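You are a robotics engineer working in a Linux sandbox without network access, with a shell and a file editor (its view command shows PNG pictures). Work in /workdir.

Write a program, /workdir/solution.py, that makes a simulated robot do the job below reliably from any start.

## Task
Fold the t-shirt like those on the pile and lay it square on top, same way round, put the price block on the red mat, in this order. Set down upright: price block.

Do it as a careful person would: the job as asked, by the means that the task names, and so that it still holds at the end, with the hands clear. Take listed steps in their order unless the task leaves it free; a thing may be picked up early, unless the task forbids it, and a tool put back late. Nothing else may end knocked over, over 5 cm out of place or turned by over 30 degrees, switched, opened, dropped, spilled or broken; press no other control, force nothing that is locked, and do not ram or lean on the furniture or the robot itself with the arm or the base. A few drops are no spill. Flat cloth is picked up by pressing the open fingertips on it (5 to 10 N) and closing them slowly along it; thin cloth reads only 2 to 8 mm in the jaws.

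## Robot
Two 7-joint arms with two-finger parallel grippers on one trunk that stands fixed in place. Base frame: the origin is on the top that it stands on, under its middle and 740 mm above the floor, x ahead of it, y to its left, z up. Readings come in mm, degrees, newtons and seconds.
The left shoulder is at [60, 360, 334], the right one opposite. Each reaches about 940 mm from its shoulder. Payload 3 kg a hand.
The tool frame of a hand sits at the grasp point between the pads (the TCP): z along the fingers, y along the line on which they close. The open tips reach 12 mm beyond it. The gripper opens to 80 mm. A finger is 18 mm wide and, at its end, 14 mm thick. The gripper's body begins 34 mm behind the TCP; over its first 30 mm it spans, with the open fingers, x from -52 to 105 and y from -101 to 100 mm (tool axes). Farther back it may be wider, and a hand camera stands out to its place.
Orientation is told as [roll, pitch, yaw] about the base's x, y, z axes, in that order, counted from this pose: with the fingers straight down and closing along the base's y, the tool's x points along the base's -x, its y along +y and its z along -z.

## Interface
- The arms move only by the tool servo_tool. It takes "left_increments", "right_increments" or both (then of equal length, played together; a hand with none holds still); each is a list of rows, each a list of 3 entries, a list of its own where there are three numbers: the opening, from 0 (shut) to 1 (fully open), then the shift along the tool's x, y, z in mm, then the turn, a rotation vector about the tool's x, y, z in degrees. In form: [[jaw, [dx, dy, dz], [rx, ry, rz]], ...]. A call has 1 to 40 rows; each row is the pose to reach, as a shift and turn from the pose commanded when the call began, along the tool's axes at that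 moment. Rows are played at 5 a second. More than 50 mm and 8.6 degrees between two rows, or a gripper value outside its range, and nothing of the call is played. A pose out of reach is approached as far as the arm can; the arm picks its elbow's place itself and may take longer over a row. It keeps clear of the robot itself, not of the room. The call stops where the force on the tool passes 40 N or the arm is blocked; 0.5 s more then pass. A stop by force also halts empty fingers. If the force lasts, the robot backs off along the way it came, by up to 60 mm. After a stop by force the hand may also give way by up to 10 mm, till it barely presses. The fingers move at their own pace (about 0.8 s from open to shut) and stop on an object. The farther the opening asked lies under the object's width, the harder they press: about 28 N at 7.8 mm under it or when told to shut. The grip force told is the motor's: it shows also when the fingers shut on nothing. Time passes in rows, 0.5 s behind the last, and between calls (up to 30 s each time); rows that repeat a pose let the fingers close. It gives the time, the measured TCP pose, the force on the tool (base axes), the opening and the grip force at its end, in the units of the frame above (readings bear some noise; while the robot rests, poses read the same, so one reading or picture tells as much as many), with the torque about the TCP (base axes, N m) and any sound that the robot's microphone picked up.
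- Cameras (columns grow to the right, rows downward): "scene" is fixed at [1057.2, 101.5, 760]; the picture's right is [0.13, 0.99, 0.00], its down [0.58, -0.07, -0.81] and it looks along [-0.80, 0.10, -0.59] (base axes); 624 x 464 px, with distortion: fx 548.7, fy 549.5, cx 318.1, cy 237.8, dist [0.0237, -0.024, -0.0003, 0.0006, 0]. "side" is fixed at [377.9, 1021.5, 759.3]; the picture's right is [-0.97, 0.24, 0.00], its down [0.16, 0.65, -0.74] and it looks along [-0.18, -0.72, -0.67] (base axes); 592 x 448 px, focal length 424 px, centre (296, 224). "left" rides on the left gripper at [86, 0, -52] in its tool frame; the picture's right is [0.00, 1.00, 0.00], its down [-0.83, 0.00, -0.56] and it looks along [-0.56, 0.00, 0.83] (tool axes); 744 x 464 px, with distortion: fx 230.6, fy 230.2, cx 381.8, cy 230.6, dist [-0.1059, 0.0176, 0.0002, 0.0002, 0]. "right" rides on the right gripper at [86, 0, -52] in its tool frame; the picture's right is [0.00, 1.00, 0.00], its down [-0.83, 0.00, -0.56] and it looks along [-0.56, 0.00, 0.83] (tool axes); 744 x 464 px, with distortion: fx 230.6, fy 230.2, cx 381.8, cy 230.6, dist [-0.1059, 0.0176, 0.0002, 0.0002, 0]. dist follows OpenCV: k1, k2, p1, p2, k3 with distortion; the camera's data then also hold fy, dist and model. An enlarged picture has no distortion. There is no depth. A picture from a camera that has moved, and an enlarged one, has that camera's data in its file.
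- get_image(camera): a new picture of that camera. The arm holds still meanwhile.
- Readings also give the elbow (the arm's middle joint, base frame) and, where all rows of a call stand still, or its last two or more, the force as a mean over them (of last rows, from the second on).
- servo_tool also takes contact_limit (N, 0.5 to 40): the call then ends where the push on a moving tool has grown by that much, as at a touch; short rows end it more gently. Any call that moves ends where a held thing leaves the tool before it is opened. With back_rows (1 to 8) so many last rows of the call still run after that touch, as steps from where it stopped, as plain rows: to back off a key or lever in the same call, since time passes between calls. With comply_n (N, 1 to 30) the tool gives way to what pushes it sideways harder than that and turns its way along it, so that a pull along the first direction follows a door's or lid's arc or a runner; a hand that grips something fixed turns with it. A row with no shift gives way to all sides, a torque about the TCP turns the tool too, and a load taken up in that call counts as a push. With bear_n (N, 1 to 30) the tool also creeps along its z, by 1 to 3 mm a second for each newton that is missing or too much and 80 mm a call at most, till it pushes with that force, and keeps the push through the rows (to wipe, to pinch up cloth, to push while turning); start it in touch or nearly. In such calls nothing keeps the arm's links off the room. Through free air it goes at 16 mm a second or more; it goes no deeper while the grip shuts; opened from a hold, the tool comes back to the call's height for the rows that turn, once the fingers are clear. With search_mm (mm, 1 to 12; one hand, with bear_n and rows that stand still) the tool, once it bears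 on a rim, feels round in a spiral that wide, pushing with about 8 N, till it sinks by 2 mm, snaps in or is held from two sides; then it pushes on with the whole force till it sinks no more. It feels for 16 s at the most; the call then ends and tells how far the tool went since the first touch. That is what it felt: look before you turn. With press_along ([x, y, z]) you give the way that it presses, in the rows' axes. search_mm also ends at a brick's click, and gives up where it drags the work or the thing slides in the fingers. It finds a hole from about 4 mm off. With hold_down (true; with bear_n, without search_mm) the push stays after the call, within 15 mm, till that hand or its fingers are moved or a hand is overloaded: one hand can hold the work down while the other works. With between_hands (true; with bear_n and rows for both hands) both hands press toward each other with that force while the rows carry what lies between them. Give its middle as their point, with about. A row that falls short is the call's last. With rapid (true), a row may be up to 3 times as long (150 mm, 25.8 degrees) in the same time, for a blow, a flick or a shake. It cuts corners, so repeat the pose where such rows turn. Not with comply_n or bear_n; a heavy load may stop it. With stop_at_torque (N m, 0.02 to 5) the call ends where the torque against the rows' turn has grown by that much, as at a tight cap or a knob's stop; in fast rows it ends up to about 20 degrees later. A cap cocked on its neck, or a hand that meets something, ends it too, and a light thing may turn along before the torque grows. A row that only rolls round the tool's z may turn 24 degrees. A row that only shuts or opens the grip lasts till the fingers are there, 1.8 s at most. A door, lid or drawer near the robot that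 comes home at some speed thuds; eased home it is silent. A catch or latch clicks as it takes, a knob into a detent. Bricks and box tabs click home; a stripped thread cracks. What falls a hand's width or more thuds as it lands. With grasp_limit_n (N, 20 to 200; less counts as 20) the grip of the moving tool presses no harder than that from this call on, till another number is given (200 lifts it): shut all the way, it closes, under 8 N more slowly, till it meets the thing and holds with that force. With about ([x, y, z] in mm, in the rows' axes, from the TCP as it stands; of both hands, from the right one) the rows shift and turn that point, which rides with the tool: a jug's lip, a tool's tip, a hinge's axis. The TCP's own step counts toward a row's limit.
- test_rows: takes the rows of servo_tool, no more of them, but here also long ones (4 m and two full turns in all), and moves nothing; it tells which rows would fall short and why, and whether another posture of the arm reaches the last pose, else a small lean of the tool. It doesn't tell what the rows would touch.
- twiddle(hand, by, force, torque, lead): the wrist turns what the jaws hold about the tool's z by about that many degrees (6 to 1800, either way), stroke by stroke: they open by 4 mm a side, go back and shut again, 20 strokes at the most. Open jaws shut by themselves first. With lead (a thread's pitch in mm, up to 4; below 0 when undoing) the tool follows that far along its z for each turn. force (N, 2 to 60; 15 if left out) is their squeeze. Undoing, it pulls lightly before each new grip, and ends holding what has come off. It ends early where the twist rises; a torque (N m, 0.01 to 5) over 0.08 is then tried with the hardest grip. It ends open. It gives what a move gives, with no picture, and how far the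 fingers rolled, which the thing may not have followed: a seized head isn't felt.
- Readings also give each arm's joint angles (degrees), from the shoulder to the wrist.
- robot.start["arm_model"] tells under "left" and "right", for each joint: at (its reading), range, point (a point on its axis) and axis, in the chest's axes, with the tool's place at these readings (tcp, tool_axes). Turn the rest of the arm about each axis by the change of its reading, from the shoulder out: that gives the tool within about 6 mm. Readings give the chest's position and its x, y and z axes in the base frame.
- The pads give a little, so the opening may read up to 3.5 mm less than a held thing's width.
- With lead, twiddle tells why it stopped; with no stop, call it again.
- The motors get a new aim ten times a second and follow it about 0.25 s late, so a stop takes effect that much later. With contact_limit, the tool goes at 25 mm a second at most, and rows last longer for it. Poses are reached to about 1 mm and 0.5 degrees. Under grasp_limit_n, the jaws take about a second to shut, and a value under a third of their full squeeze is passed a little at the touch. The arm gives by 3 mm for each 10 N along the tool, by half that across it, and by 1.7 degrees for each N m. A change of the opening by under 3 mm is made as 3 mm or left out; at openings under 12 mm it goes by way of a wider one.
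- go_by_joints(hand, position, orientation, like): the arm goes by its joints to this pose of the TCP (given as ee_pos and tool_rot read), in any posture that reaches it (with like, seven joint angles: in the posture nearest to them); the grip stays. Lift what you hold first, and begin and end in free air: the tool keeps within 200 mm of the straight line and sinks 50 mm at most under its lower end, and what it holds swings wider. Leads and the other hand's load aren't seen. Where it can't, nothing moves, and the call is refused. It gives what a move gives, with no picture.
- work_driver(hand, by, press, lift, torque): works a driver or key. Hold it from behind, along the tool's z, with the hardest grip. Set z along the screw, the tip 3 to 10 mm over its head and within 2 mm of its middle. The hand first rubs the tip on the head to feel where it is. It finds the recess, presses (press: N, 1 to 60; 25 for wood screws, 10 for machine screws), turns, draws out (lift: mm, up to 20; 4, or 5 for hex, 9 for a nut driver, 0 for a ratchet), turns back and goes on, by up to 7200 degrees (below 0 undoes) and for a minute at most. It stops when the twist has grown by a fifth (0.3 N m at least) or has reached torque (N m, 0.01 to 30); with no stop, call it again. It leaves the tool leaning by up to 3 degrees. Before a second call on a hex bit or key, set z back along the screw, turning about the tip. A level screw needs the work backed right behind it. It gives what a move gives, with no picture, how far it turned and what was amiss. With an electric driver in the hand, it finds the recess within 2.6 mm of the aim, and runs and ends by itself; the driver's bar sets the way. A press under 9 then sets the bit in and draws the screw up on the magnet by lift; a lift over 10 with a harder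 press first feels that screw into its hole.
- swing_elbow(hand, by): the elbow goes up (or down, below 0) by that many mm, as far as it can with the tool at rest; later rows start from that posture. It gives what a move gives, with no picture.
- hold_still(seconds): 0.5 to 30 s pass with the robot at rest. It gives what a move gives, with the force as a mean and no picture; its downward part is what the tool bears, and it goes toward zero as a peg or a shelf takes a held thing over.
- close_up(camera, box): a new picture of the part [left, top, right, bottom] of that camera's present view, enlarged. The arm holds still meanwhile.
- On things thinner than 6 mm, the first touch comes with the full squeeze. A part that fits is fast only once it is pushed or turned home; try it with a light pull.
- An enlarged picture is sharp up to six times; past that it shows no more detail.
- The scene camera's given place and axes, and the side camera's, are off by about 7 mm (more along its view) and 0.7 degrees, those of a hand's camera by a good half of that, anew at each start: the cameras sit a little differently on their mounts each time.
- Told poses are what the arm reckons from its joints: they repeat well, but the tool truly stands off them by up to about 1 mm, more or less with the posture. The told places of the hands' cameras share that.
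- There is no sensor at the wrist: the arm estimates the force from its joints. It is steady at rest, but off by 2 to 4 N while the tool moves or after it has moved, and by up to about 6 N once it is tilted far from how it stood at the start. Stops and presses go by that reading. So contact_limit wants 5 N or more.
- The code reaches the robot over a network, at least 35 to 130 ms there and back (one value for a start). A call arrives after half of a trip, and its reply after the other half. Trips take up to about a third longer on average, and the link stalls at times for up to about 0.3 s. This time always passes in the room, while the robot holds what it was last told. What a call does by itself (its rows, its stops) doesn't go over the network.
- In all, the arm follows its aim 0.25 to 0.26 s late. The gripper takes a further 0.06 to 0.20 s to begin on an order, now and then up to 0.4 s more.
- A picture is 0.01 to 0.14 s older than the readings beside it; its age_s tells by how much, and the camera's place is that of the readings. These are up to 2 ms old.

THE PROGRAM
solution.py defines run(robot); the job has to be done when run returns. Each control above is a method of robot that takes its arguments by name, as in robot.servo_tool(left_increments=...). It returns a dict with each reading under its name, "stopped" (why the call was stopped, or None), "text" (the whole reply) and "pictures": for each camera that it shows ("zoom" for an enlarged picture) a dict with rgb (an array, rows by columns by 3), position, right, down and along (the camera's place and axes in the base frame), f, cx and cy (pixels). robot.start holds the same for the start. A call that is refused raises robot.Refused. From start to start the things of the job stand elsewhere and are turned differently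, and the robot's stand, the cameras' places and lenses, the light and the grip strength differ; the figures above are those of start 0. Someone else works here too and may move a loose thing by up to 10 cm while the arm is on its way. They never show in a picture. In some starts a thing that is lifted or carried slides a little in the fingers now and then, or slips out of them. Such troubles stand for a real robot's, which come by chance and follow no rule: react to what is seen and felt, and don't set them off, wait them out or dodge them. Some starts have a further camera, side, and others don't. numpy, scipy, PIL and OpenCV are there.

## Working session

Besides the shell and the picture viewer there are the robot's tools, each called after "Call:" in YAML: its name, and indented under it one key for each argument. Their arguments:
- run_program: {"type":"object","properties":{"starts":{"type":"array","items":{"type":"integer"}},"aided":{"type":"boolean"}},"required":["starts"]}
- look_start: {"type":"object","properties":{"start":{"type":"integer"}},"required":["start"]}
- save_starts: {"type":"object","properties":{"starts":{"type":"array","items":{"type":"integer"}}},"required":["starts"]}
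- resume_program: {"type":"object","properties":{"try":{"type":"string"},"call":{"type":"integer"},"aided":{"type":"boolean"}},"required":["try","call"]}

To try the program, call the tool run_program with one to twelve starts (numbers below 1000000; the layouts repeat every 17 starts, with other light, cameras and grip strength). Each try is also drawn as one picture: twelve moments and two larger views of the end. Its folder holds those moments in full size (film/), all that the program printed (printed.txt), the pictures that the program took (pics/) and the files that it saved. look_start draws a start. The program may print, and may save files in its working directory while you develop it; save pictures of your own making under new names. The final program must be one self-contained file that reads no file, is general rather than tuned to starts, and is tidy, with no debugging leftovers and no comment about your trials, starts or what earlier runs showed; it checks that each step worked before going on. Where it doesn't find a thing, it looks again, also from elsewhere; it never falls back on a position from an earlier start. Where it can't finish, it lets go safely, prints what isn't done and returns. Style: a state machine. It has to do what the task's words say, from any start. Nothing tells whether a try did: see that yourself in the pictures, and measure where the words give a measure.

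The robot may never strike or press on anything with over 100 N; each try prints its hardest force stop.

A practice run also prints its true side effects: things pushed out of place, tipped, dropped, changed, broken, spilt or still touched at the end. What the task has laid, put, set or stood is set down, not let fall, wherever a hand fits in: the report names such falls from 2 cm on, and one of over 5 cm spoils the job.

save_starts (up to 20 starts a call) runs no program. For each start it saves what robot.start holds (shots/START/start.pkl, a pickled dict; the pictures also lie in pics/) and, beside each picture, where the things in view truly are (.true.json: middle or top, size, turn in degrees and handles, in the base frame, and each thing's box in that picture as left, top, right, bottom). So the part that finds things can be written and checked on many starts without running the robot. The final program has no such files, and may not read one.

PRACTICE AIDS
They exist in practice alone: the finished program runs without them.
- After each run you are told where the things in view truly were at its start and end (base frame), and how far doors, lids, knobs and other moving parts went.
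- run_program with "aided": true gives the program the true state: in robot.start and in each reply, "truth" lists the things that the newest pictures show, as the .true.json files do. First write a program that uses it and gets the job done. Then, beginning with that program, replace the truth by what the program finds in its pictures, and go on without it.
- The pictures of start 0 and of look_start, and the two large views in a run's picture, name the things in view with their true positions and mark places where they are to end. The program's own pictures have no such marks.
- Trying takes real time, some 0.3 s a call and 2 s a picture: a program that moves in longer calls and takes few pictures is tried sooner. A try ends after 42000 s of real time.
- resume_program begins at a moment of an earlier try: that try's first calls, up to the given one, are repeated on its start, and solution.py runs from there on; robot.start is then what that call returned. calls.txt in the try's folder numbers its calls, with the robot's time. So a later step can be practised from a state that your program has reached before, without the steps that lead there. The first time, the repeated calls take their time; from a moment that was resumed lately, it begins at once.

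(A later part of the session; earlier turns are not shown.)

```bash
cd /workdir && cat src/40_find.py src/45_slab.py
```

```text
# ---------------------------------------------------------------------------- finding things in pictures

class Box:
    """A rectangle seen from above: `along` is the direction of its length."""

    def __init__(self, points, angle):
        self.angle, self.along = angle, direction(angle)
        self.across = leftward(self.along)
        local = points @ np.array([self.along, self.across]).T
        low, high = local.min(0), local.max(0)
        self.length, self.width = high - low
        self.centre = (low + high) / 2 @ np.array([self.along, self.across])

    @classmethod
    def narrowest(cls, points, near=0.0, span=90.0):
        hull = cv2.convexHull(points.astype(np.float32))[:, 0].astype(float)
        return min((cls(hull, near + step) for step in np.arange(-span, span, 0.5)), key=lambda box: box.width)

    def point(self, along, across=0.0):
        return self.centre + along * self.along + across * self.across

    def local(self, xy):
        return (np.asarray(xy) - self.centre) @ np.array([self.along, self.across]).T


class Patch:
    """One connected piece of a colour on a level raster."""

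    def __init__(self, grid, mask):
        self.grid, self.mask = grid, ndimage.binary_fill_holes(mask)
        self.outline = grid.outline(self.mask)
        self.centre = grid.xy[self.mask].mean(0)
        self.area = self.mask.sum() * grid.cell ** 2

    def covers(self, xy):
        return self.grid.lookup(self.mask, xy)

    def fullness(self, radius):
        """For each point of the outline, the share of a disc round it that the patch covers."""
        kernel = disc(radius / self.grid.cell).astype(np.float32)
        share = cv2.filter2D(self.mask.astype(np.float32), -1, kernel / kernel.sum(), borderType=cv2.BORDER_CONSTANT)
        return self.grid.lookup(share, self.outline)


class Overhead:
    """A picture from above, laid on the level plane at height z."""

    def __init__(self, picture, z, front_edge, cell=2.0):
        reach = min(0.9 * (picture.position[2] - z), 460)
        x, y = picture.position[:2]
        self.grid = Grid((max(x - reach, -120), min(x + reach, front_edge + 70)), (y - reach, y + reach), cell)
        self.colours = picture.colours(self.grid.points(z))
        self.eye, self.z = picture.position, z

    def filled_by(self, slab):
        """The cells in which a pressed shirt shows, with what it lies on."""
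        mask = False
        for z in (0, slab.base + Slab.THICKNESS):
            xy = self.eye[:2] + (self.grid.xy - self.eye[:2]) * (self.eye[2] - z) / (self.eye[2] - self.z)
            mask = mask | (np.abs(slab.local(xy)) < [FOLDED_LENGTH / 2 + 6, FOLDED_WIDTH / 2 + 6]).all(2)
        return mask

    def patches(self, mask, least, most=np.inf):
        found = [Patch(self.grid, piece) for piece in pieces(mask, least / self.grid.cell ** 2)]
        return [patch for patch in found if patch.area <= most]

    def red_patches(self):
        """The red patches as two lists: suns printed on a shirt, and those that lie by themselves."""
        suns, others = [], []
        for patch in self.patches(opened(self.colours.red, 3 / self.grid.cell), 600):
            ring = grown(patch.mask, 12 / self.grid.cell) & ~grown(patch.mask, 5 / self.grid.cell)
            printed = self.colours.yellow[ring].mean() > 0.45 and np.median(self.colours.hue[patch.mask]) > 0.125
            (suns if printed else others).append(patch)
        return suns, others

    def garments(self, slabs=()):
        """The garments that show, but for the given pressed shirts."""
        mask = self.colours.cloth
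        for slab in slabs:
            mask = mask & ~self.filled_by(slab)
        for patch in self.red_patches()[1]:
            mask = mask & ~grown(patch.mask, 5 / self.grid.cell)
        return self.patches(closed(opened(mask, 1), 5 / self.grid.cell), 12000)

    def prints(self):
        """For each print that shows: the middle of its sun and the rectangle round its waves."""
        found = []
        for sun in self.red_patches()[0]:
            waves = self.grid.xy[opened(self.colours.blue, 1) & (np.linalg.norm(self.grid.xy - sun.centre, axis=2) < 115)]
            if len(waves) * self.grid.cell ** 2 > 500:
                found.append((sun, Box.narrowest(waves, heading(waves.mean(0) - sun.centre) + 90, 20)))
        return found


def find_slab(picture, front_edge, base, near=None):
    """A pressed shirt of the pile that lies at height `base`, told by its flat and whole print."""
    slabs = [Slab(sun.centre - Slab.SUN * direction(waves.angle - 90), waves.angle - 90, base)
             for sun, waves in Overhead(picture, base + Slab.THICKNESS, front_edge).prints()
             if 1600 < sun.area < 2600 and 112 < waves.length < 140 and 44 < waves.width < 70]
    return next((slab for slab in slabs if near is None or np.linalg.norm(slab.centre - near) < 130), None)


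def find_shirt(picture, front_edge, slabs, z):
    """The largest garment that is none of the given pressed shirts."""
    view = Overhead(picture, z, front_edge)
    for garment in view.garments(slabs):
        if all(np.linalg.norm(garment.centre - slab.centre) > 130 for slab in slabs):
            garment.sun = next((sun for sun in view.red_patches()[0] if garment.covers(sun.centre)), None)
            return garment
    return None


def find_mat(picture, front_edge):
    area = MAT_SIZE[0] * MAT_SIZE[1]
    for patch in Overhead(picture, MAT_SIZE[2], front_edge, cell=1.0).red_patches()[1]:
        if 0.45 * area < patch.area < 1.4 * area:
            return Box.narrowest(patch.outline)
    return None


def find_block(picture, front_edge):
    """The top of the upright price block."""
    view = Overhead(picture, BLOCK_SIZE[2], front_edge, cell=1.0)
    mask = view.colours.tan & (view.grid.xy < [front_edge + 10, WIDEST_TABLE]).all(2)
    for patch in view.garments():
        mask &= ~grown(patch.mask, 4)
    boxes = []
    for patch in view.patches(closed(opened(mask, 3), 3), 600, 4500):
        lit = view.colours.brightness > 0.72 * np.percentile(view.colours.brightness[patch.mask], 80)
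        boxes += [Box.narrowest(top.outline) for top in view.patches(opened(patch.mask & lit, 3), 500)[:1]]
    boxes = [box for box in boxes if 40 < box.length < 80 and 14 < box.width < 50]
    return min(boxes, key=lambda box: np.hypot(box.length - BLOCK_SIZE[0], box.width - BLOCK_SIZE[1]), default=None)


def find_rim(picture, grid, axis):
    """Where, along an axis of the raster, the table top meets its wooden rim, in a picture taken from beyond it."""
    share = picture.colours(grid.points(0)).wood.mean(1 - axis)
    if share.max() < 0.7:
        return None
    return float(grid.origin[axis] + grid.cell * np.argmax(share > 0.6 * share.max()))


def carved(pictures, grid, heights):
    """The cells of a stack of rasters that show as the largest garment in every picture which has them in view."""
    masks = [ndimage.binary_fill_holes(closed(picture.colours().cloth, 2)) for picture in pictures]
    masks = [mask & largest(grown(mask, 3)) for mask in masks]
    solid = []
    for z in heights:
        points = grid.points(z)
        seen = np.array([picture.sees(points) for picture in pictures])
        cloth = np.array([picture.sample(mask, points) > 0.4 for picture, mask in zip(pictures, masks)])
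        solid.append((cloth | ~seen).all(0) & (seen.sum(0) >= 2))
    return largest(ndimage.binary_opening(solid, np.ones((2, 2, 2))))


def summits(values, places, apart):
    """Indices of the local minima of `values`, the lowest first."""
    order, found = np.argsort(values), []
    for i in order:
        if not np.isfinite(values[i]):
            break
        near = np.linalg.norm(places - places[i], axis=1) < apart
        if values[i] <= values[near].min() and not near[found].any():
            found.append(i)
    return found


def inward_from(shirt, tip):
    """The direction from a point of the outline into the cloth."""
    near = shirt.mask & (np.linalg.norm(shirt.grid.xy - tip, axis=2) < 70)
    return unit(shirt.grid.xy[near].mean(0) - tip)


def find_lobe(heap):
    """Of the three ends that stick out most from a heap, the one that lies by itself: likeliest a sleeve."""
    tips = heap.outline[summits(heap.fullness(60), heap.outline, 50)[:3]]
    return max(tips, key=lambda tip: np.linalg.norm(tips - tip, axis=1).sum())


def find_hanging_tips(pictures, holder):
    """The lowest points of a shirt that hangs from `holder`, the lowest first."""
    grid = Grid(holder[0] + np.array([-150, 150]), holder[1] + np.array([-150, 150]), 3.0)
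    heights = np.arange(max(holder[2] - 580, 80), holder[2] - 220, 3.0)
    solid = carved(pictures, grid, heights)
    bottom = np.where(solid.any(0), heights[solid.argmax(0)], np.inf)
    places, levels = grid.xy[np.isfinite(bottom)], bottom[np.isfinite(bottom)]
    tips = []
    for i in summits(levels, places, 28):
        end = (np.linalg.norm(places - places[i], axis=1) < 28) & (levels < levels[i] + 10)
        tips.append(at(places[end].mean(0), levels[i]))
    return [tip for tip in tips if tip[2] < tips[0][2] + 70]


class NearEdge:
    """The straight stretch of a dragged-out shirt's outline that faces the robot; its left corner comes first."""

    def __init__(self, shirt):
        outline, points = shirt.outline, shirt.grid.xy[shirt.mask]

        def straightness(inward):
            depth, along = outline @ inward, outline @ leftward(inward)
            return len(np.unique(np.round(along[depth < depth.min() + 14] / 6)))
        inward = max(map(direction, np.arange(-15.0, 16.0)), key=straightness)
        across, front = leftward(inward), (outline @ inward).min()
        widths = [np.ptp(points[np.abs(points @ inward - front - depth) < 4] @ across) for depth in (36, 52, 68)]
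        band = outline[outline @ inward < front + 50]
        self.corners = [band[np.argmax(band @ (side * across - inward))] for side in (1, -1)]
        self.is_hem = min(widths) > SHIRT_WIDTH - 40 and max(widths) < SHIRT_WIDTH + 18
        self.is_shoulder = 200 < widths[0] <= SHIRT_WIDTH - 40


class Layout:
    """A shirt that lies lengthwise with its hem toward the robot, measured from the middle of the hem."""

    def __init__(self, shirt):
        self.shirt = shirt
        points = shirt.grid.xy[shirt.mask]
        self.hem, self.along = np.array([points[:, 0].min(), shirt.centre[1]]), np.array([1.0, 0.0])
        self.across = leftward(self.along)
        stations = np.arange(45.0, 215.0, 6.0)
        for _ in range(3):
            middle = [(self.reach(1, a) - self.reach(-1, a)) / 2 for a in stations]
            slope, offset = np.polyfit(stations, middle, 1)
            self.hem = self.hem + offset * self.across
            self.along = unit(self.along + slope * self.across)
            self.across = leftward(self.along)
            inner = np.abs((points - self.hem) @ self.across) < 60
            self.hem = self.hem + np.percentile((points[inner] - self.hem) @ self.along, 0.5) * self.along
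        self.widths = np.array([self.reach(1, a) + self.reach(-1, a) for a in stations])
        self.length = ((points - self.hem) @ self.along).max()

    def point(self, along, across=0.0):
        return self.hem + along * self.along + across * self.across

    def reach(self, side, along):
        """How far the cloth reaches from the middle line to one side."""
        steps = np.arange(0.0, 280.0, 1.0)
        covered = self.shirt.covers(self.point(along) + side * steps[:, None] * self.across)
        return steps[covered].max(initial=0.0)


class Packet(Box):
    """A folded shirt seen from above: `along` runs from the collar to the fold."""

    def __init__(self, shirt):
        super().__init__(shirt.outline, Box.narrowest(shirt.outline, 0.0, 20.0).angle)
        self.fullness = shirt.area / (self.length * self.width)
        self.sides = np.percentile(self.local(shirt.grid.xy[shirt.mask])[:, 1], [2, 98])
        self.sun = None if shirt.sun is None else self.local(shirt.sun.centre)
        self.sun_to_fold = None if shirt.sun is None else self.length / 2 - self.sun[0]

    def is_neat(self, slack):
        """Whether it is square, of the right size and has its print in the middle, give or take `slack`."""
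        if self.sun is None or self.fullness < 0.75 - slack / 300:
            return False
        misses = (abs(self.width - 179) - 25, self.length - 252, abs(self.sun_to_fold - 102) - 28,
                  abs(self.sun[1] - self.sides.mean()) - 26)
        return max(misses) < slack


# ---------------------------------------------------------------------------- carrying a pressed shirt

class Slab:
    """A pressed shirt of the pile that lies at height `base`, and the poses of a hand that holds it by its fold.

    `along` runs from the collar to the fold. The lower finger reaches `depth` under the fold and tips the
    shirt up about its collar end; `slope` is that of the fingers.
    """

    LENGTH, THICKNESS, SUN = 216.0, 21.0, 32.0

    def __init__(self, centre, angle, base):
        self.centre, self.angle, self.base = np.array(centre, float), wrap(angle), base
        self.along = direction(angle)
        self.across = leftward(self.along)

    point, local = Box.point, Box.local

    def is_in_the_middle(self):
        """Whether it lies where the t-shirt is spread out."""
        return abs(self.centre[1]) < 360

    def shoved_to(self, goal):
        """The side (as a turn from `along`) toward which it is pushed, and its poses on a curve that leads to a goal."""
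        side, path = 90 * round(heading(self.local(goal.centre)) / 90), [self]
        while len(path) < 50:
            now = path[-1]
            ahead, gap = direction(now.angle + side), goal.centre - now.centre
            left = gap @ ahead
            if left < 7:
                break
            bend = (6 * (gap @ leftward(ahead)) / left - 2 * np.radians(wrap(goal.angle - now.angle))) / left
            bend = np.clip(bend, -1 / 160, 1 / 160) * (left > 60)
            path.append(Slab(now.centre + 14 * ahead, now.angle + np.degrees(14 * bend), self.base))
        return side, path

    def way(self, side, tipped, slope, opening, depth, forward=0.0, lift=0.0, **more):
        axes = jaws_along_x(side, 90 - slope, 0, self.angle)
        x, z = self.LENGTH * direction(tipped)
        fold = at(self.point(x - self.LENGTH / 2 + forward), self.base + z + lift)
        upward = axes[:, 1] * np.sign(axes[2, 1])
        return Way(fold + (depth - FINGERTIP) * axes[:, 2] + opening / 2 * upward, axes, **more)

    def hook(self, side, depth, slope, tipped):
        """Open fingers go under the fold and tip the shirt so far that shutting them does the rest."""
        first = min(depth, 44 - 0.45 * slope)
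        return [self.way(side, 0, slope, 80, first, 68, 90, jaw=1.0), self.way(side, 0, slope, 80, first, 58, -6),
                self.way(side, 0, slope, 80, first, 0, -6, step=12),
                self.way(side, tipped / 4, (slope + tipped) / 2, 80, (first + depth) / 2, step=8),
                self.way(side, tipped, tipped, self.THICKNESS, depth, step=8)]

    def release(self, side, depth, slope, tipped):
        """The collar end is set down, then the lower finger lets the fold down and comes away from under it."""
        return [self.way(side, tipped, tipped, self.THICKNESS, depth, 0, 25, step=12),
                self.way(side, tipped, tipped, self.THICKNESS, depth, step=8),
                Way(jaw=0.6), Way(jaw=0.8), Way(jaw=1.0, rows=2),
                self.way(side, tipped / 4, (slope + tipped) / 2, 80, (depth + 18) / 2, step=6),
                self.way(side, 0, slope, 80, 18, 0, -5, step=5), self.way(side, 0, slope, 80, 18, 55, -5, step=12),
                self.way(side, 0, slope, 80, 18, 65, 110)]
```

```bash
cd /workdir && sed -n 1,270p src/50_job.py
```

```text
# ---------------------------------------------------------------------------- the job

class Job:
    """The state machine. Each state is a method that does one step, checks it and names the next state."""

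    PINCH_FORCE = 7.0
    CREASE = {"left": 96.0, "right": 86.0}

    def __init__(self, robot):
        self.body = Body(robot)
        self.grey, self.misalignment = {}, {}
        self.edge = self.pile = self.home = self.mat = self.tray = self.aside = None
        self.shirt_place, self.block_place = np.array([280.0, 0.0]), None
        self.holder, self.dropped, self.swaps, self.span = None, None, 0, 0.0
        self.regrips = self.layings = 0
        self.layout = self.packet = None
        self.tries, self.repeats = collections.Counter(), 0
        self.undone = ["fold the t-shirt", "lay it square on the pile", "put the price block on the red mat"]

    # ------------------------------------------------------------------------ looking

    def picture(self, camera):
        picture = Picture(self.body.call("get_image", camera=camera)["pictures"][camera], self.grey.get(camera))
        picture.position -= self.misalignment.get(camera, np.zeros(2)) @ picture.frame[:2]
        self.grey[camera] = picture.grey
        return picture

    def look_down(self, xy, height=490.0, yaws=(0, 45, -45, 90, -90)):
        """A picture from a hand's camera that looks straight down on a place."""
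        hand = OTHER[self.holder] if self.holder else "left" if xy[1] > -230 else "right"
        xy = np.array([xy[0], SIDE[hand] * max(SIDE[hand] * xy[1], -230)])
        options = [[Way(at(xy + 42 * direction(yaw), height - 91), tool(yaw, 34))] for yaw in yaws]
        self.body.begin(self.body.plan({hand: options}, {hand: [0.4 * abs(yaw) for yaw in yaws]}))
        if self.body.jaw[hand] < 1:
            self.body.move({hand: [Way(jaw=1.0, rows=2)]})
        return self.picture(hand)

    def search(self, name, finder, near=None, height=490.0):
        """Looks for a thing where it was last seen, then all along the table."""
        places = [np.array([300.0, y]) for y in (620, 0, -400, 330)]
        for place in ([] if near is None else [near]) + places:
            found = finder(self.look_down(place, height if place is near else 490.0))
            if found is not None and np.linalg.norm(self.within_view(found.centre) - place) > 0.3 * height:
                found = finder(self.look_down(self.within_view(found.centre), height))
            if found is not None:
                return found
        raise Setback("the %s was not found" % name)

    @staticmethod
    def within_view(xy):
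        return np.array([max(xy[0], 170.0), xy[1]])

    def find_shirt(self, picture, z):
        return find_shirt(picture, self.edge, [slab for slab in (self.pile, self.tray) if slab], z)

    def see_shirt(self, z=4.0):
        shirt = self.search("shirt", lambda picture: self.find_shirt(picture, z), self.shirt_place)
        self.shirt_place = np.array([np.clip(shirt.centre[0], 260, 400), shirt.centre[1]])
        return shirt

    def see_slab(self, near, base):
        return self.search("pile's top shirt", lambda picture: find_slab(picture, self.edge, base, near),
                           self.within_view(near + [50, 0]))

    # ------------------------------------------------------------------------ gripping

    def shut(self, hands, slowly=False, **options):
        """Shuts the grippers and checks that each has something in it."""
        for _ in range(4):
            ways = {hand: [Way(jaw=self.body.jaw[hand] / 2 * slowly), Way(jaw=0, rows=1 if slowly else 2)] for hand in hands}
            if self.body.move(ways, may_stop=True, **options) and min(map(self.body.grip, hands)) > 2.5:
                break
        if not all(map(self.body.holds, hands)):
            raise Missed("the fingers shut on nothing")

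    def pinch(self, plan, opening=0.4, lift=14):
        """Begins a plan whose second waypoint lies just above flat cloth, and pinches the cloth up there."""
        body = self.body
        body.begin(plan)
        body.move({hand: [Way(ways[1].position + 20 * UP, jaw=opening), Way(ways[1].position, step=20)]
                   for hand, ways in plan.ways.items()})
        body.move({hand: [Way(ways[1].position + 7.5 * body.axes(hand)[:, 2], step=1.5)] for hand, ways in plan.ways.items()},
                  may_stop=True, contact_limit=10)
        body.move({hand: [Way(rows=5)] for hand in plan.ways}, may_stop=True, bear_n=self.PINCH_FORCE)
        self.shut(list(plan.ways), slowly=True, bear_n=self.PINCH_FORCE)
        self.carry({hand: [Way(body.position(hand) + lift * UP, step=14)] for hand in plan.ways}, Missed, may_stop=True)

    def carry(self, ways, failure=Setback, **options):
        """Moves hands that hold something, and checks that those that stay shut still hold it."""
        self.body.move(ways, **options)
        if any(self.body.jaw[hand] == 0 and not self.body.holds(hand) for hand in ways):
            raise failure("it slipped out of the fingers")

    def let_go(self):
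        """Lowers what the hands hold, opens them and draws them back."""
        body = self.body
        holding = [hand for hand in HANDS if body.holds(hand)]
        high = {hand: [Way([np.clip(body.position(hand)[0], 290, self.edge - 70), body.position(hand)[1], 170], step=30)]
                for hand in holding if body.position(hand)[2] > 190}
        if high:
            body.move(high, may_stop=True)
        if holding:
            body.move({hand: [Way(at(body.position(hand), min(body.position(hand)[2], 18 if body.gap(hand) > 20 else 45)))]
                       for hand in holding}, may_stop=True, contact_limit=9)
        busy = [hand for hand in HANDS if body.jaw[hand] == 0 or body.position(hand)[2] < 130]
        if busy:
            body.move({hand: [Way(jaw=max(body.jaw[hand], body.gap(hand) / 80 + 0.3) if body.gap(hand) < 56 else 1.0, rows=3)]
                       for hand in busy}, may_stop=True)
            back = {hand: body.position(hand) - 50 * body.axes(hand)[:, 2] for hand in busy}
            body.move({hand: [Way(p, step=20), Way(at(p, max(p[2], 150)))] for hand, p in back.items()}, may_stop=True)
        self.holder = None

    # ------------------------------------------------------------------------ states: getting to know the table

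    def survey(self):
        self.look_down(np.array([300.0, -400.0]))
        self.look_down(np.array([300.0, 330.0]))
        self.edge = self.body.room.front_edge = self.measure_front_edge()
        self.align_camera()
        self.pile = self.home = self.search("pile", lambda picture: find_slab(picture, self.edge, 2 * Slab.THICKNESS))
        return self.clear_front if self.home.is_in_the_middle() else self.lift_heap

    def measure_front_edge(self):
        for y in (0.0, 300.0, -200.0):
            seen = find_rim(self.look_down(np.array([610.0, y]), 260), Grid((300, 700), (y - 200, y + 200), 1.0), 0)
            felt = seen and self.feel_front_edge(seen, 250.0)
            if felt:
                return felt
        raise Setback("the table's front edge was not found")

    def feel_front_edge(self, seen, y):
        """Touches the table's rim with the side of the shut fingers."""
        start = np.array([seen + 9 + 18, y, FINGERTIP - 14])
        self.body.room.front_edge = seen
        self.body.begin(self.body.plan({"left": [[Way(start + [10, 0, 90], tool(0))]]}))
        self.body.move({"left": [Way(jaw=0), Way(start, step=25), Way(rows=2)]})
        touched = not self.body.move({"left": [Way(start - [45, 0, 0], step=1.6)]}, may_stop=True, contact_limit=7)
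        felt = self.body.position("left")[0] - 9
        print("edge seen", seen, "felt", felt, touched)
        self.body.move({"left": [Way(start), Way(start + [0, 0, 90], jaw=1.0)]})
        return felt if touched and felt < seen + 12 else None

    def table_reach(self, y):
        """How far toward `y` the table reaches on the left."""
        picture = self.look_down(np.array([self.edge - 70, y + 130]), 230)
        rim = find_rim(picture, Grid((self.edge - 130, self.edge - 10), (y - 200, y + 130), 1.0), 1)
        print("rim", y, rim)
        return y if rim is None else min(y, rim - 5)

    def align_camera(self):
        """Finds the mat, and from two views of it half a turn apart, how the left camera sits on its mount."""
        def finder(picture):
            return find_mat(picture, self.edge)

        self.mat = self.search("red mat", finder)
        pictures = [self.look_down(self.mat.centre, yaws=[yaw]) for yaw in (90, -90)]
        first, second = map(finder, pictures)
        if first and second:
            turned = pictures[0].frame[:2, :2] - pictures[1].frame[:2, :2]
            self.misalignment["left"] = np.linalg.solve(turned.T, first.centre - second.centre)
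            self.mat.centre = (first.centre + second.centre) / 2

    # ------------------------------------------------------------------------ states: from the heap to a flat shirt

    @staticmethod
    def hanging_place(hand):
        return np.array([350.0, 140.0 * SIDE[hand], 690.0])

    @staticmethod
    def pinches(shirt, tip):
        """The ways to pinch the shirt just inside a point of its outline, as (waypoints, yaw, cost)."""
        inward = inward_from(shirt, tip)
        for twist, pitch in itertools.product(range(-180, 180, 30), (0, 15, -15, 28, -28)):
            axes = tool(heading(inward) + twist, pitch)
            hover = at(tip + 25 * inward, 2) - (FINGERTIP + 9 + 0.2 * abs(pitch)) * axes[:, 2]
            yield ([Way(hover + 60 * UP, axes), Way(hover)], heading(inward) + twist,
                   0.35 * abs(wrap(twist, 180)) + 0.5 * abs(pitch))

    def far_corner(self, shirt, bearing):
        outline = shirt.outline[shirt.outline[:, 0] < self.edge - 12]
        return outline[np.argmax(outline @ direction(bearing))]

    def lift(self, hand, shirt, tip, swaps):
        """Takes the shirt by one point and lets it hang from there."""
        goal, options, costs = self.hanging_place(hand), [], []
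        for ways, yaw, cost in self.pinches(shirt, tip):
            options.append(ways + [Way(at(tip + 0.3 * (goal[:2] - tip), 200)), Way(goal, tool(yaw))])
            costs.append(cost)
        plan = self.body.plan({hand: options}, {hand: costs})
        self.pinch(plan, 0.5)
        self.holder, self.swaps, self.regrips = hand, swaps, 0
        self.layout = self.packet = None
        self.carry(plan.part(2))
        return self.make_room() or self.take_tip

    def make_room(self):
        """The state that clears the middle of the table, if anything lies there."""
        if self.tray is not None and self.tray.is_in_the_middle():
            return self.fetch_tray if self.home.is_in_the_middle() else self.return_tray
        return self.shove_pile_aside if self.pile.is_in_the_middle() else None

    def lift_heap(self):
        heap = self.see_shirt(10.0)
        return self.lift("right", heap, find_lobe(heap), 0)

    def start_over(self):
        """Takes up a shirt that lies wrong: by its better sleeve if it lies open, else by either corner in turn."""
        shirt = self.see_shirt(8.0)
        folded, printed, count = self.layout is not None, shirt.sun is not None, self.tries[self.start_over]
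        hand = "right" if self.make_room() else HANDS[count % 2]
        if folded or shirt.area < 0.75 * SHIRT_WIDTH * SHIRT_LENGTH:
            return self.lift(hand, shirt, self.far_corner(shirt, SIDE[hand] * (145 if folded and printed else 65)), 1 + folded)
        sleeves = {hand: self.far_corner(shirt, side * (-65 if printed else 65)) for hand, side in SIDE.items()}
        if count < 3 and not self.make_room():
            hand = max(HANDS, key=lambda hand: abs(sleeves[hand][1] - shirt.centre[1]))
        return self.lift(hand, shirt, sleeves[hand], 0)

    def lay_out(self):
        """Drags the hanging shirt out along the table and lets it go, so that its lowest end lies free."""
        side = SIDE[self.holder]
        self.look_down(np.array([300.0, -540.0 * side]))
        self.hang_at([270, -240 * side, 590], [270, -240 * side, 500], [385, 310 * side, 75], lean=35)
        self.dropped, self.shirt_place = self.body.position(self.holder)[:2], np.array([310.0, 0.0])
        self.let_go()
        return self.lift_far_end

    def lift_far_end(self):
        shirt = self.see_shirt(8.0)
        outline = shirt.outline[shirt.outline[:, 0] < self.edge - 12]
        tip = outline[np.argmax(np.linalg.norm(outline - self.dropped, axis=1))]
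        return self.lift("left" if self.dropped[1] < 0 else "right", shirt, tip, max(self.swaps - 1, 0))

    def take_sleeves(self, shirt, corners):
        """Takes a shirt that lies on its diagonal by the free sleeve and by the far corner across from it."""
        free = HANDS[np.argmin([corner[0] for corner in corners])]
        tips = {free: corners[HANDS.index(free)], OTHER[free]: self.far_corner(shirt, -65 * SIDE[free])}
        apart = tips["left"] - tips["right"]
        self.span, swing = np.clip(np.linalg.norm(apart) - 20, 300, 375), 90 - heading(apart)
        options, costs = {}, {}
        for hand, side in SIDE.items():
            goal, options[hand], costs[hand] = np.array([340, side * self.span / 2]), [], []
            for (ways, yaw, cost), share in itertools.product(self.pinches(shirt, tips[hand]), (1, 0)):
                options[hand].append(ways + [Way(at((ways[1].position[:2] + goal) / 2, 220)),
                                             Way(at(goal, 440), tool(yaw + share * swing))])
                costs[hand].append(cost + 5 * (1 - share))
        plan = self.body.plan(options, costs)
        self.pinch(plan, 0.5)
        self.holder, self.regrips = OTHER[free], self.regrips + 1
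        self.carry(plan.part(2))
        return self.spread_hem

    def see_tips(self, hand, level, again=False):
        """Looks up at the hanging shirt from three places at height `level` with the free hand's camera."""
        side, holder = SIDE[hand], self.body.position(self.holder)
        ways = [Way(at(holder[:2] + [x, side * y], level), tool(-side * (90 + a), -75), 1.0)
                for x, y, a in ((215, 140, 35), (120, 215, 18), (0, 240, 0))]
        if again and self.body.position(hand)[0] < ways[1].position[0]:
            ways.reverse()
        plan = self.body.plan({hand: [ways]}, placed=[hand] if again else [])
        if not again:
            self.body.begin(plan)
        pictures = []
        for way in ways:
            if np.linalg.norm(way.position - self.body.position(hand)) > 10 or self.body.jaw[hand] < 1:
                self.body.move({hand: [way]})
            pictures.append(self.picture(hand))
        tips = find_hanging_tips(pictures, holder)
        if not tips:
            raise Setback("the hanging shirt was not seen")
        return tips
```

```bash
cd /workdir && sed -n 271,510p src/50_job.py
```

```text
    def spin(self, hand, angle):
        """Turns a hanging shirt about the vertical, whichever way round the wrist allows."""
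        axes, angles = self.body.here(hand).axes, (angle, angle - 360 * np.sign(angle))
        options = [[Way(axes=turn(UP, a * k / 8) @ axes) for k in range(1, 9)] for a in angles]
        plan = self.body.plan({hand: options}, {hand: [0.05 * abs(a) for a in angles]}, placed=[hand])
        steps = int(abs(angles[plan.option[hand]]) / 20) + 1
        self.body.spin_by(hand, angles[plan.option[hand]], steps)

    def choose_tip(self, tips, axis):
        """Of the lowest tips, the sleeve: it hangs nearer the middle than the hem's corner, which curls out round it."""
        low = tips[:1] if self.swaps or self.repeats else [tip for tip in tips if tip[2] < tips[0][2] + 30]
        outward = unit(np.mean(low, 0)[:2] - axis)
        return min(low, key=lambda tip: (tip[:2] - axis) @ (outward - SIDE[self.holder] * leftward(outward)))

    @staticmethod
    def free_side(tip, tips, axis):
        """The heading from which a tip can be reached past the others."""
        away = sum((unit((tip - other)[:2]) for other in tips if other is not tip), np.zeros(2))
        return heading(unit(away) + unit(tip[:2] - axis))

    def take_tip(self):
        """The free hand takes one of the hanging shirt's low tips; after a miss, from below and by more cloth."""
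        hand, holder = OTHER[self.holder], self.body.position(self.holder)
        side, axis, level = SIDE[hand], holder[:2], holder[2] - 420
        tips = self.see_tips(hand, level)
        if tips[0][2] < level - 10:
            level = max(tips[0][2] - 50, 160.0)
            tips = self.see_tips(hand, level, again=True)
        tip = self.choose_tip(tips, axis)
        free_side = self.free_side(tip, tips, axis)
        if abs(wrap(free_side - 75 * side)) > 30 and np.linalg.norm(tip[:2] - axis) + 40 * len(tips) > 80:
            self.spin(self.holder, wrap(75 * side - free_side))
            tips = self.see_tips(hand, level, again=True)
            tip = self.choose_tip(tips, axis)
            free_side = self.free_side(tip, tips, axis)
        self.span = min(holder[2] - tip[2] - 60, 430.0)
        bearings, options = side * np.array([45, 60, 75, 90, 105]), []
        for bearing in bearings:
            axes = tool(bearing + 180, -80)
            goal = tip + 14 * UP + self.repeats * (7 * UP + 7 * axes[:, 2])
            below = goal - 45 * self.repeats * UP
            options.append([Way(below - 110 * axes[:, 2], axes, 1.0 if self.repeats else 0.8), Way(below, step=25), Way(goal, step=20)])
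        plan = self.body.plan({hand: options}, {hand: 0.4 * np.abs(wrap(bearings - free_side))}, placed=[hand])
        self.body.move(plan.ways)
        try:
            self.shut([hand])
        except Missed:
            self.body.move({hand: [Way(jaw=0.8, rows=2), plan.ways[hand][0]]})
            return self.lay_out if self.repeats else self.take_tip
        return self.spread_hem

    def hang_at(self, *places, lean=0.0):
        """Carries the hanging shirt through the places, with the fingers down or leaning toward the other arm."""
        hand, twists = self.holder, (0, 40, -40, 80, -80)
        yaw, leaning = heading(self.body.here(hand).axes[:, 1]) - 90, turn([-SIDE[hand], 0, 0], lean)
        options = [[Way(place, leaning @ tool(yaw + twist), step=40) for place in places] for twist in twists]
        self.carry(self.body.plan({hand: options}, {hand: 0.1 * np.abs(twists)}, placed=[hand]).ways)

    def hang_from(self, hand):
        """The other hand lets go, and this one lifts the shirt to where it hangs free."""
        free, self.holder = OTHER[hand], hand
        self.body.move({free: [Way(jaw=1.0, rows=3), Way(self.body.position(free) + [0, 70 * SIDE[free], 40])]})
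        self.hang_at(self.hanging_place(hand))
        return self.take_tip

    def spread_hem(self):
        """Holds the shirt out between the hands and drags it down so that its lower edge lies free."""
        near, far = 195.0, self.edge - 55
        shift, options, costs = 20 * SIDE[OTHER[self.holder]], {}, {}
        for hand, side in SIDE.items():
            upright = tool(heading(self.body.here(hand).axes[:, 1]) - 90)
            options[hand], costs[hand] = [], []
            for twist, tilt in itertools.product((0, -40, 40, -80, 80), (30, 45, 60)):
                def axes(share):
                    return turn([0, 1, 0], share * tilt) @ turn(UP, twist) @ upright
                y, lift = side * self.span / 2 + shift, 0 if hand == self.holder else 24
                options[hand].append([
                    Way([340, y, 440 + lift], axes(0.4)), Way([near, y, 385 + lift], axes(1), step=35),
                    Way([near, y, 330 + lift], step=25), Way([near + 85, y, 250 + lift], step=25),
                    Way([near + 170, y, 168 + lift], axes(0.5), step=25), Way([far, y, 115], axes(0.3), step=25),
                    Way([far - 8, 0.92 * y, 55], axes(0.2), step=25), Way(jaw=0.6, rows=2), Way([far + 12, 0.92 * y, 170])])
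                costs[hand].append(0.15 * abs(twist) + 0.1 * tilt)
        plan = self.body.plan(options, costs, placed=HANDS)
        self.body.move(plan.part(0, 1))
        holding = [hand for hand in HANDS if self.body.holds(hand)]
        if len(holding) < 2:
            if not holding:
                raise Setback("the shirt slipped out of the fingers")
            return self.hang_from(holding[0])
        self.watch()
        if self.swaps:
            self.swaps -= 1
            return self.hang_from(OTHER[self.holder])
        self.carry(plan.part(1))
        self.holder, self.shirt_place, self.layings = None, np.array([300.0, 0.0]), 0
        return self.lay_flat

    def lay_flat(self):
        """Lifts the shirt by its hem corners and draws it over the front edge, toward the robot."""
        shirt = self.see_shirt()
        near = NearEdge(shirt)
        corners = near.corners
        print("hem", corners, near.is_hem, near.is_shoulder, shirt.area, shirt.sun and shirt.sun.area)
        if near.is_shoulder and self.regrips < 2 and not self.layings:
            return self.take_sleeves(shirt, corners)
        if not near.is_hem:
            raise Setback("the hem does not lie free")
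        across = unit(corners[0] - corners[1])
        inward, yaw = -leftward(across), heading(across) - 90
        edge, options, costs = self.edge, {}, {}
        for (hand, side), corner in zip(SIDE.items(), corners):
            spot, y, end = corner - 22 * side * across + 22 * inward, 134 * side, edge - 338
            options[hand], costs[hand] = [], []
            for (twist, swing), last in itertools.product(((0, 0), (0, 12), (20, 15), (35, 22), (35, 30)), (15, 25, 35)):
                axes = jaws_along_x(side, 0, side * swing, yaw + side * twist)
                hover = at(spot, 2) - (FINGERTIP + 8 + 0.2 * swing) * axes[:, 2]
                options[hand].append([
                    Way(hover + 43 * UP, axes), Way(hover),
                    Way([max(spot[0] + 60, edge - 140), (y + spot[1]) / 2, 170]),
                    Way([edge - 80, y, 330], jaws_along_x(side)), Way([edge - 30, y, 470]), Way([edge + 60, y, 450]),
                    Way([edge + 60, y, 250]), Way([edge + 10, y, 80]),
                    Way([edge - 100, y, 45], jaws_along_x(side, last), step=35), Way([end, y, 22 + 0.4 * last], step=30),
                    Way(jaw=0.4, rows=3), Way([end + 10, y, 62], jaws_along_x(side, 40)), Way([end + 140, y, 130])])
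                costs[hand].append(0.7 * swing + 0.1 * twist + 0.2 * last)
        plan = self.body.plan(options, costs)
        self.pinch(plan)
        self.carry(plan.part(2, 6))
        self.carry(plan.part(6))
        self.shirt_place, self.layings = np.array([edge - 130, 0.0]), self.layings + 1
        return self.measure_shirt

    # ------------------------------------------------------------------------ states: folding

    def measure_shirt(self):
        shirt = self.see_shirt()
        layout = Layout(shirt)
        print("flat", layout.hem, heading(layout.along), layout.widths.min(), layout.widths.max(), layout.length)
        if shirt.sun is not None:
            raise Setback("the shirt lies with its print up")
        sleeves = [max(layout.reach(side, along) for along in range(270, 380, 10)) for side in (1, -1)]
        print("sleeves", *sleeves)
        on_table = self.edge - layout.hem[0]
        if layout.widths.min() < SHIRT_WIDTH - 40 or not 330 < on_table < layout.length - 8 or min(sleeves) < 176:
            if self.layings > 1 or min(sleeves) < 176:
                raise Setback("the shirt does not lie flat")
            return self.lay_flat
        self.layout = layout
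        return self.fold_left_side

    def fold_left_side(self):
        self.fold_side("left")
        return self.fold_right_side

    def fold_right_side(self):
        self.fold_side("right")
        return self.fold_in_half

    def sleeve_spot(self, side):
        layout = self.layout
        stations = np.arange(280.0, min(335.0, self.edge - 40 - layout.hem[0]), 4.0)
        reach = ndimage.minimum_filter1d([layout.reach(side, along) for along in stations], 5)
        best = np.argmax(reach - 0.15 * np.abs(stations - 315))
        return stations[best], reach[best] - 16 - 5 * self.repeats

    def fold_side(self, own):
        """Two hands, one at the hem and one at the sleeve, turn a side over toward the middle."""
        layout, side, crease = self.layout, SIDE[own], self.CREASE[own]
        near = max(22.0, 105 - layout.hem[0]) + 10 * (self.repeats % 3)
        spots = {OTHER[own]: (near, layout.reach(side, near) - 14 - 3 * (self.repeats % 3)), own: self.sleeve_spot(side)}
        options, costs = {}, {}
        for hand, (along, out) in spots.items():
            radius, options[hand], costs[hand] = out - crease, [], []
            for yaw, pitch, lean in itertools.product((0, 180), (0, -12, 12, -22, 22), (20, 0)):
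                axes, spot = tool(heading(layout.along) + yaw, pitch), layout.point(along, side * out)
                ways = [Way(at(spot, 70), axes), Way(at(spot, 22))]
                for angle in range(30, 181, 30):
                    x, z = direction(angle)
                    leaning = turn(at(layout.along, 0), side * lean * max(-x, 0)) @ axes
                    tip = at(layout.point(along, side * (crease + radius * x)), 6 + 0.85 * radius * z + (8 + lean / 3) * (angle > 140))
                    ways.append(Way(tip - FINGERTIP * leaning[:, 2], leaning, step=20))
                end = ways[-1].position - at(15 * side * layout.across, 0)
                ways += [Way(jaw=0.4, rows=3), Way(end + 10 * UP, step=12), Way(end + at(10 * layout.along, 50), axes),
                         Way(end + at(90 * layout.along, 90))]
                options[hand].append(ways)
                costs[hand].append(0.3 * abs(pitch) - 0.5 * lean)
        plan = self.body.plan(options, costs)
        self.pinch(plan)
        self.carry(plan.part(2))

    def fold_in_half(self):
        """Takes the shoulders where they overhang the front edge and folds them back onto the hem."""
        strip = Layout(self.see_shirt(8.0))
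        print("strip", strip.hem, heading(strip.along), strip.length, *[np.array([strip.reach(s, a) for a in range(10, 400, 35)]) for s in (1, -1)])
        if max(strip.reach(side, along) for side in (1, -1) for along in range(0, 400, 10)) > FOLDED_WIDTH / 2 + 16:
            raise Setback("a side of the shirt is not turned in")
        edge, yaw = self.edge, heading(strip.along)
        crease, options, costs = edge + 12, {}, {}
        for hand, side in SIDE.items():
            out = side * np.clip(strip.reach(side, edge - 5 - strip.hem[0]) - 7 - 8 * self.repeats, 48, 68)
            gripped = (edge - strip.point(0, out)[0]) / strip.along[0]
            radius = np.clip(gripped - 202, 183, 196)
            start = strip.point(gripped, out)
            shift = out * strip.across[0]
            options[hand], costs[hand] = [], []
            for last, swing in itertools.product((-25, -12, 0, 12), (0, 8, 16)):
                def way(x, z, tilt, **more):
                    axes = jaws_along_x(side, tilt, -side * swing, yaw)
                    return Way(at(start + (x - edge) * strip.along, z) - FINGERTIP * axes[:, 2], axes, **more)
                ways = [way(edge + 45, 30, 62), way(edge + 2, 4, 62, step=15), way(edge + 40, 32, 50, step=20)]
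                ways.insert(0, Way(ways[0].position + [10, 50 * side, 60], ways[0].axes, 1.0))
                for angle, tilt, share in ((28, 35, 1.0), (55, 30, 0.96), (80, 25, 0.92), (105, 15, 0.88), (130, 10, 0.86)):
                    x, z = share * radius * direction(angle)
                    ways.append(way(crease + shift + x, 10 + z, min(tilt, last + 25) if angle > 100 else tilt, step=30))
                end_x = crease + shift - (radius - 32)
                ways += [way(end_x + 18, 75, last, step=25), way(end_x, 32, last, step=15), Way(jaw=0.5, rows=3),
                         way(end_x - 22, 42, last, step=10), way(end_x - 22, 100, last), way(end_x + 50, 160, last)]
                options[hand].append(ways)
                costs[hand].append(0.3 * (last + 25) + 0.6 * swing)
        plan = self.body.plan(options, costs)
        self.body.begin(plan)
        self.body.move(plan.part(0, 3))
        self.shut(HANDS)
        self.carry(plan.part(3, 7))
        self.watch()
        self.carry(plan.part(7, 11))
        self.carry(plan.part(11))
        self.shirt_place = np.array([edge - 80, strip.point(400)[1]])
        return self.check_packet

    def check_packet(self):
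        packet = self.packet = Packet(self.see_shirt(12.0))
        print("packet", packet.centre, packet.angle, packet.length, packet.width, packet.sides, "full", 100 * packet.fullness, "sun", packet.sun, "F", packet.sun_to_fold)
        if not packet.is_neat(2 * self.tries[self.start_over] + 6 * (self.tray is not None)):
            raise Setback("the shirt is not folded neatly")
        self.undone = self.undone[-2:]
        if self.tray is None:
            return self.clear_front
        return self.load_tray if self.tray.is_in_the_middle() else self.fetch_tray
```

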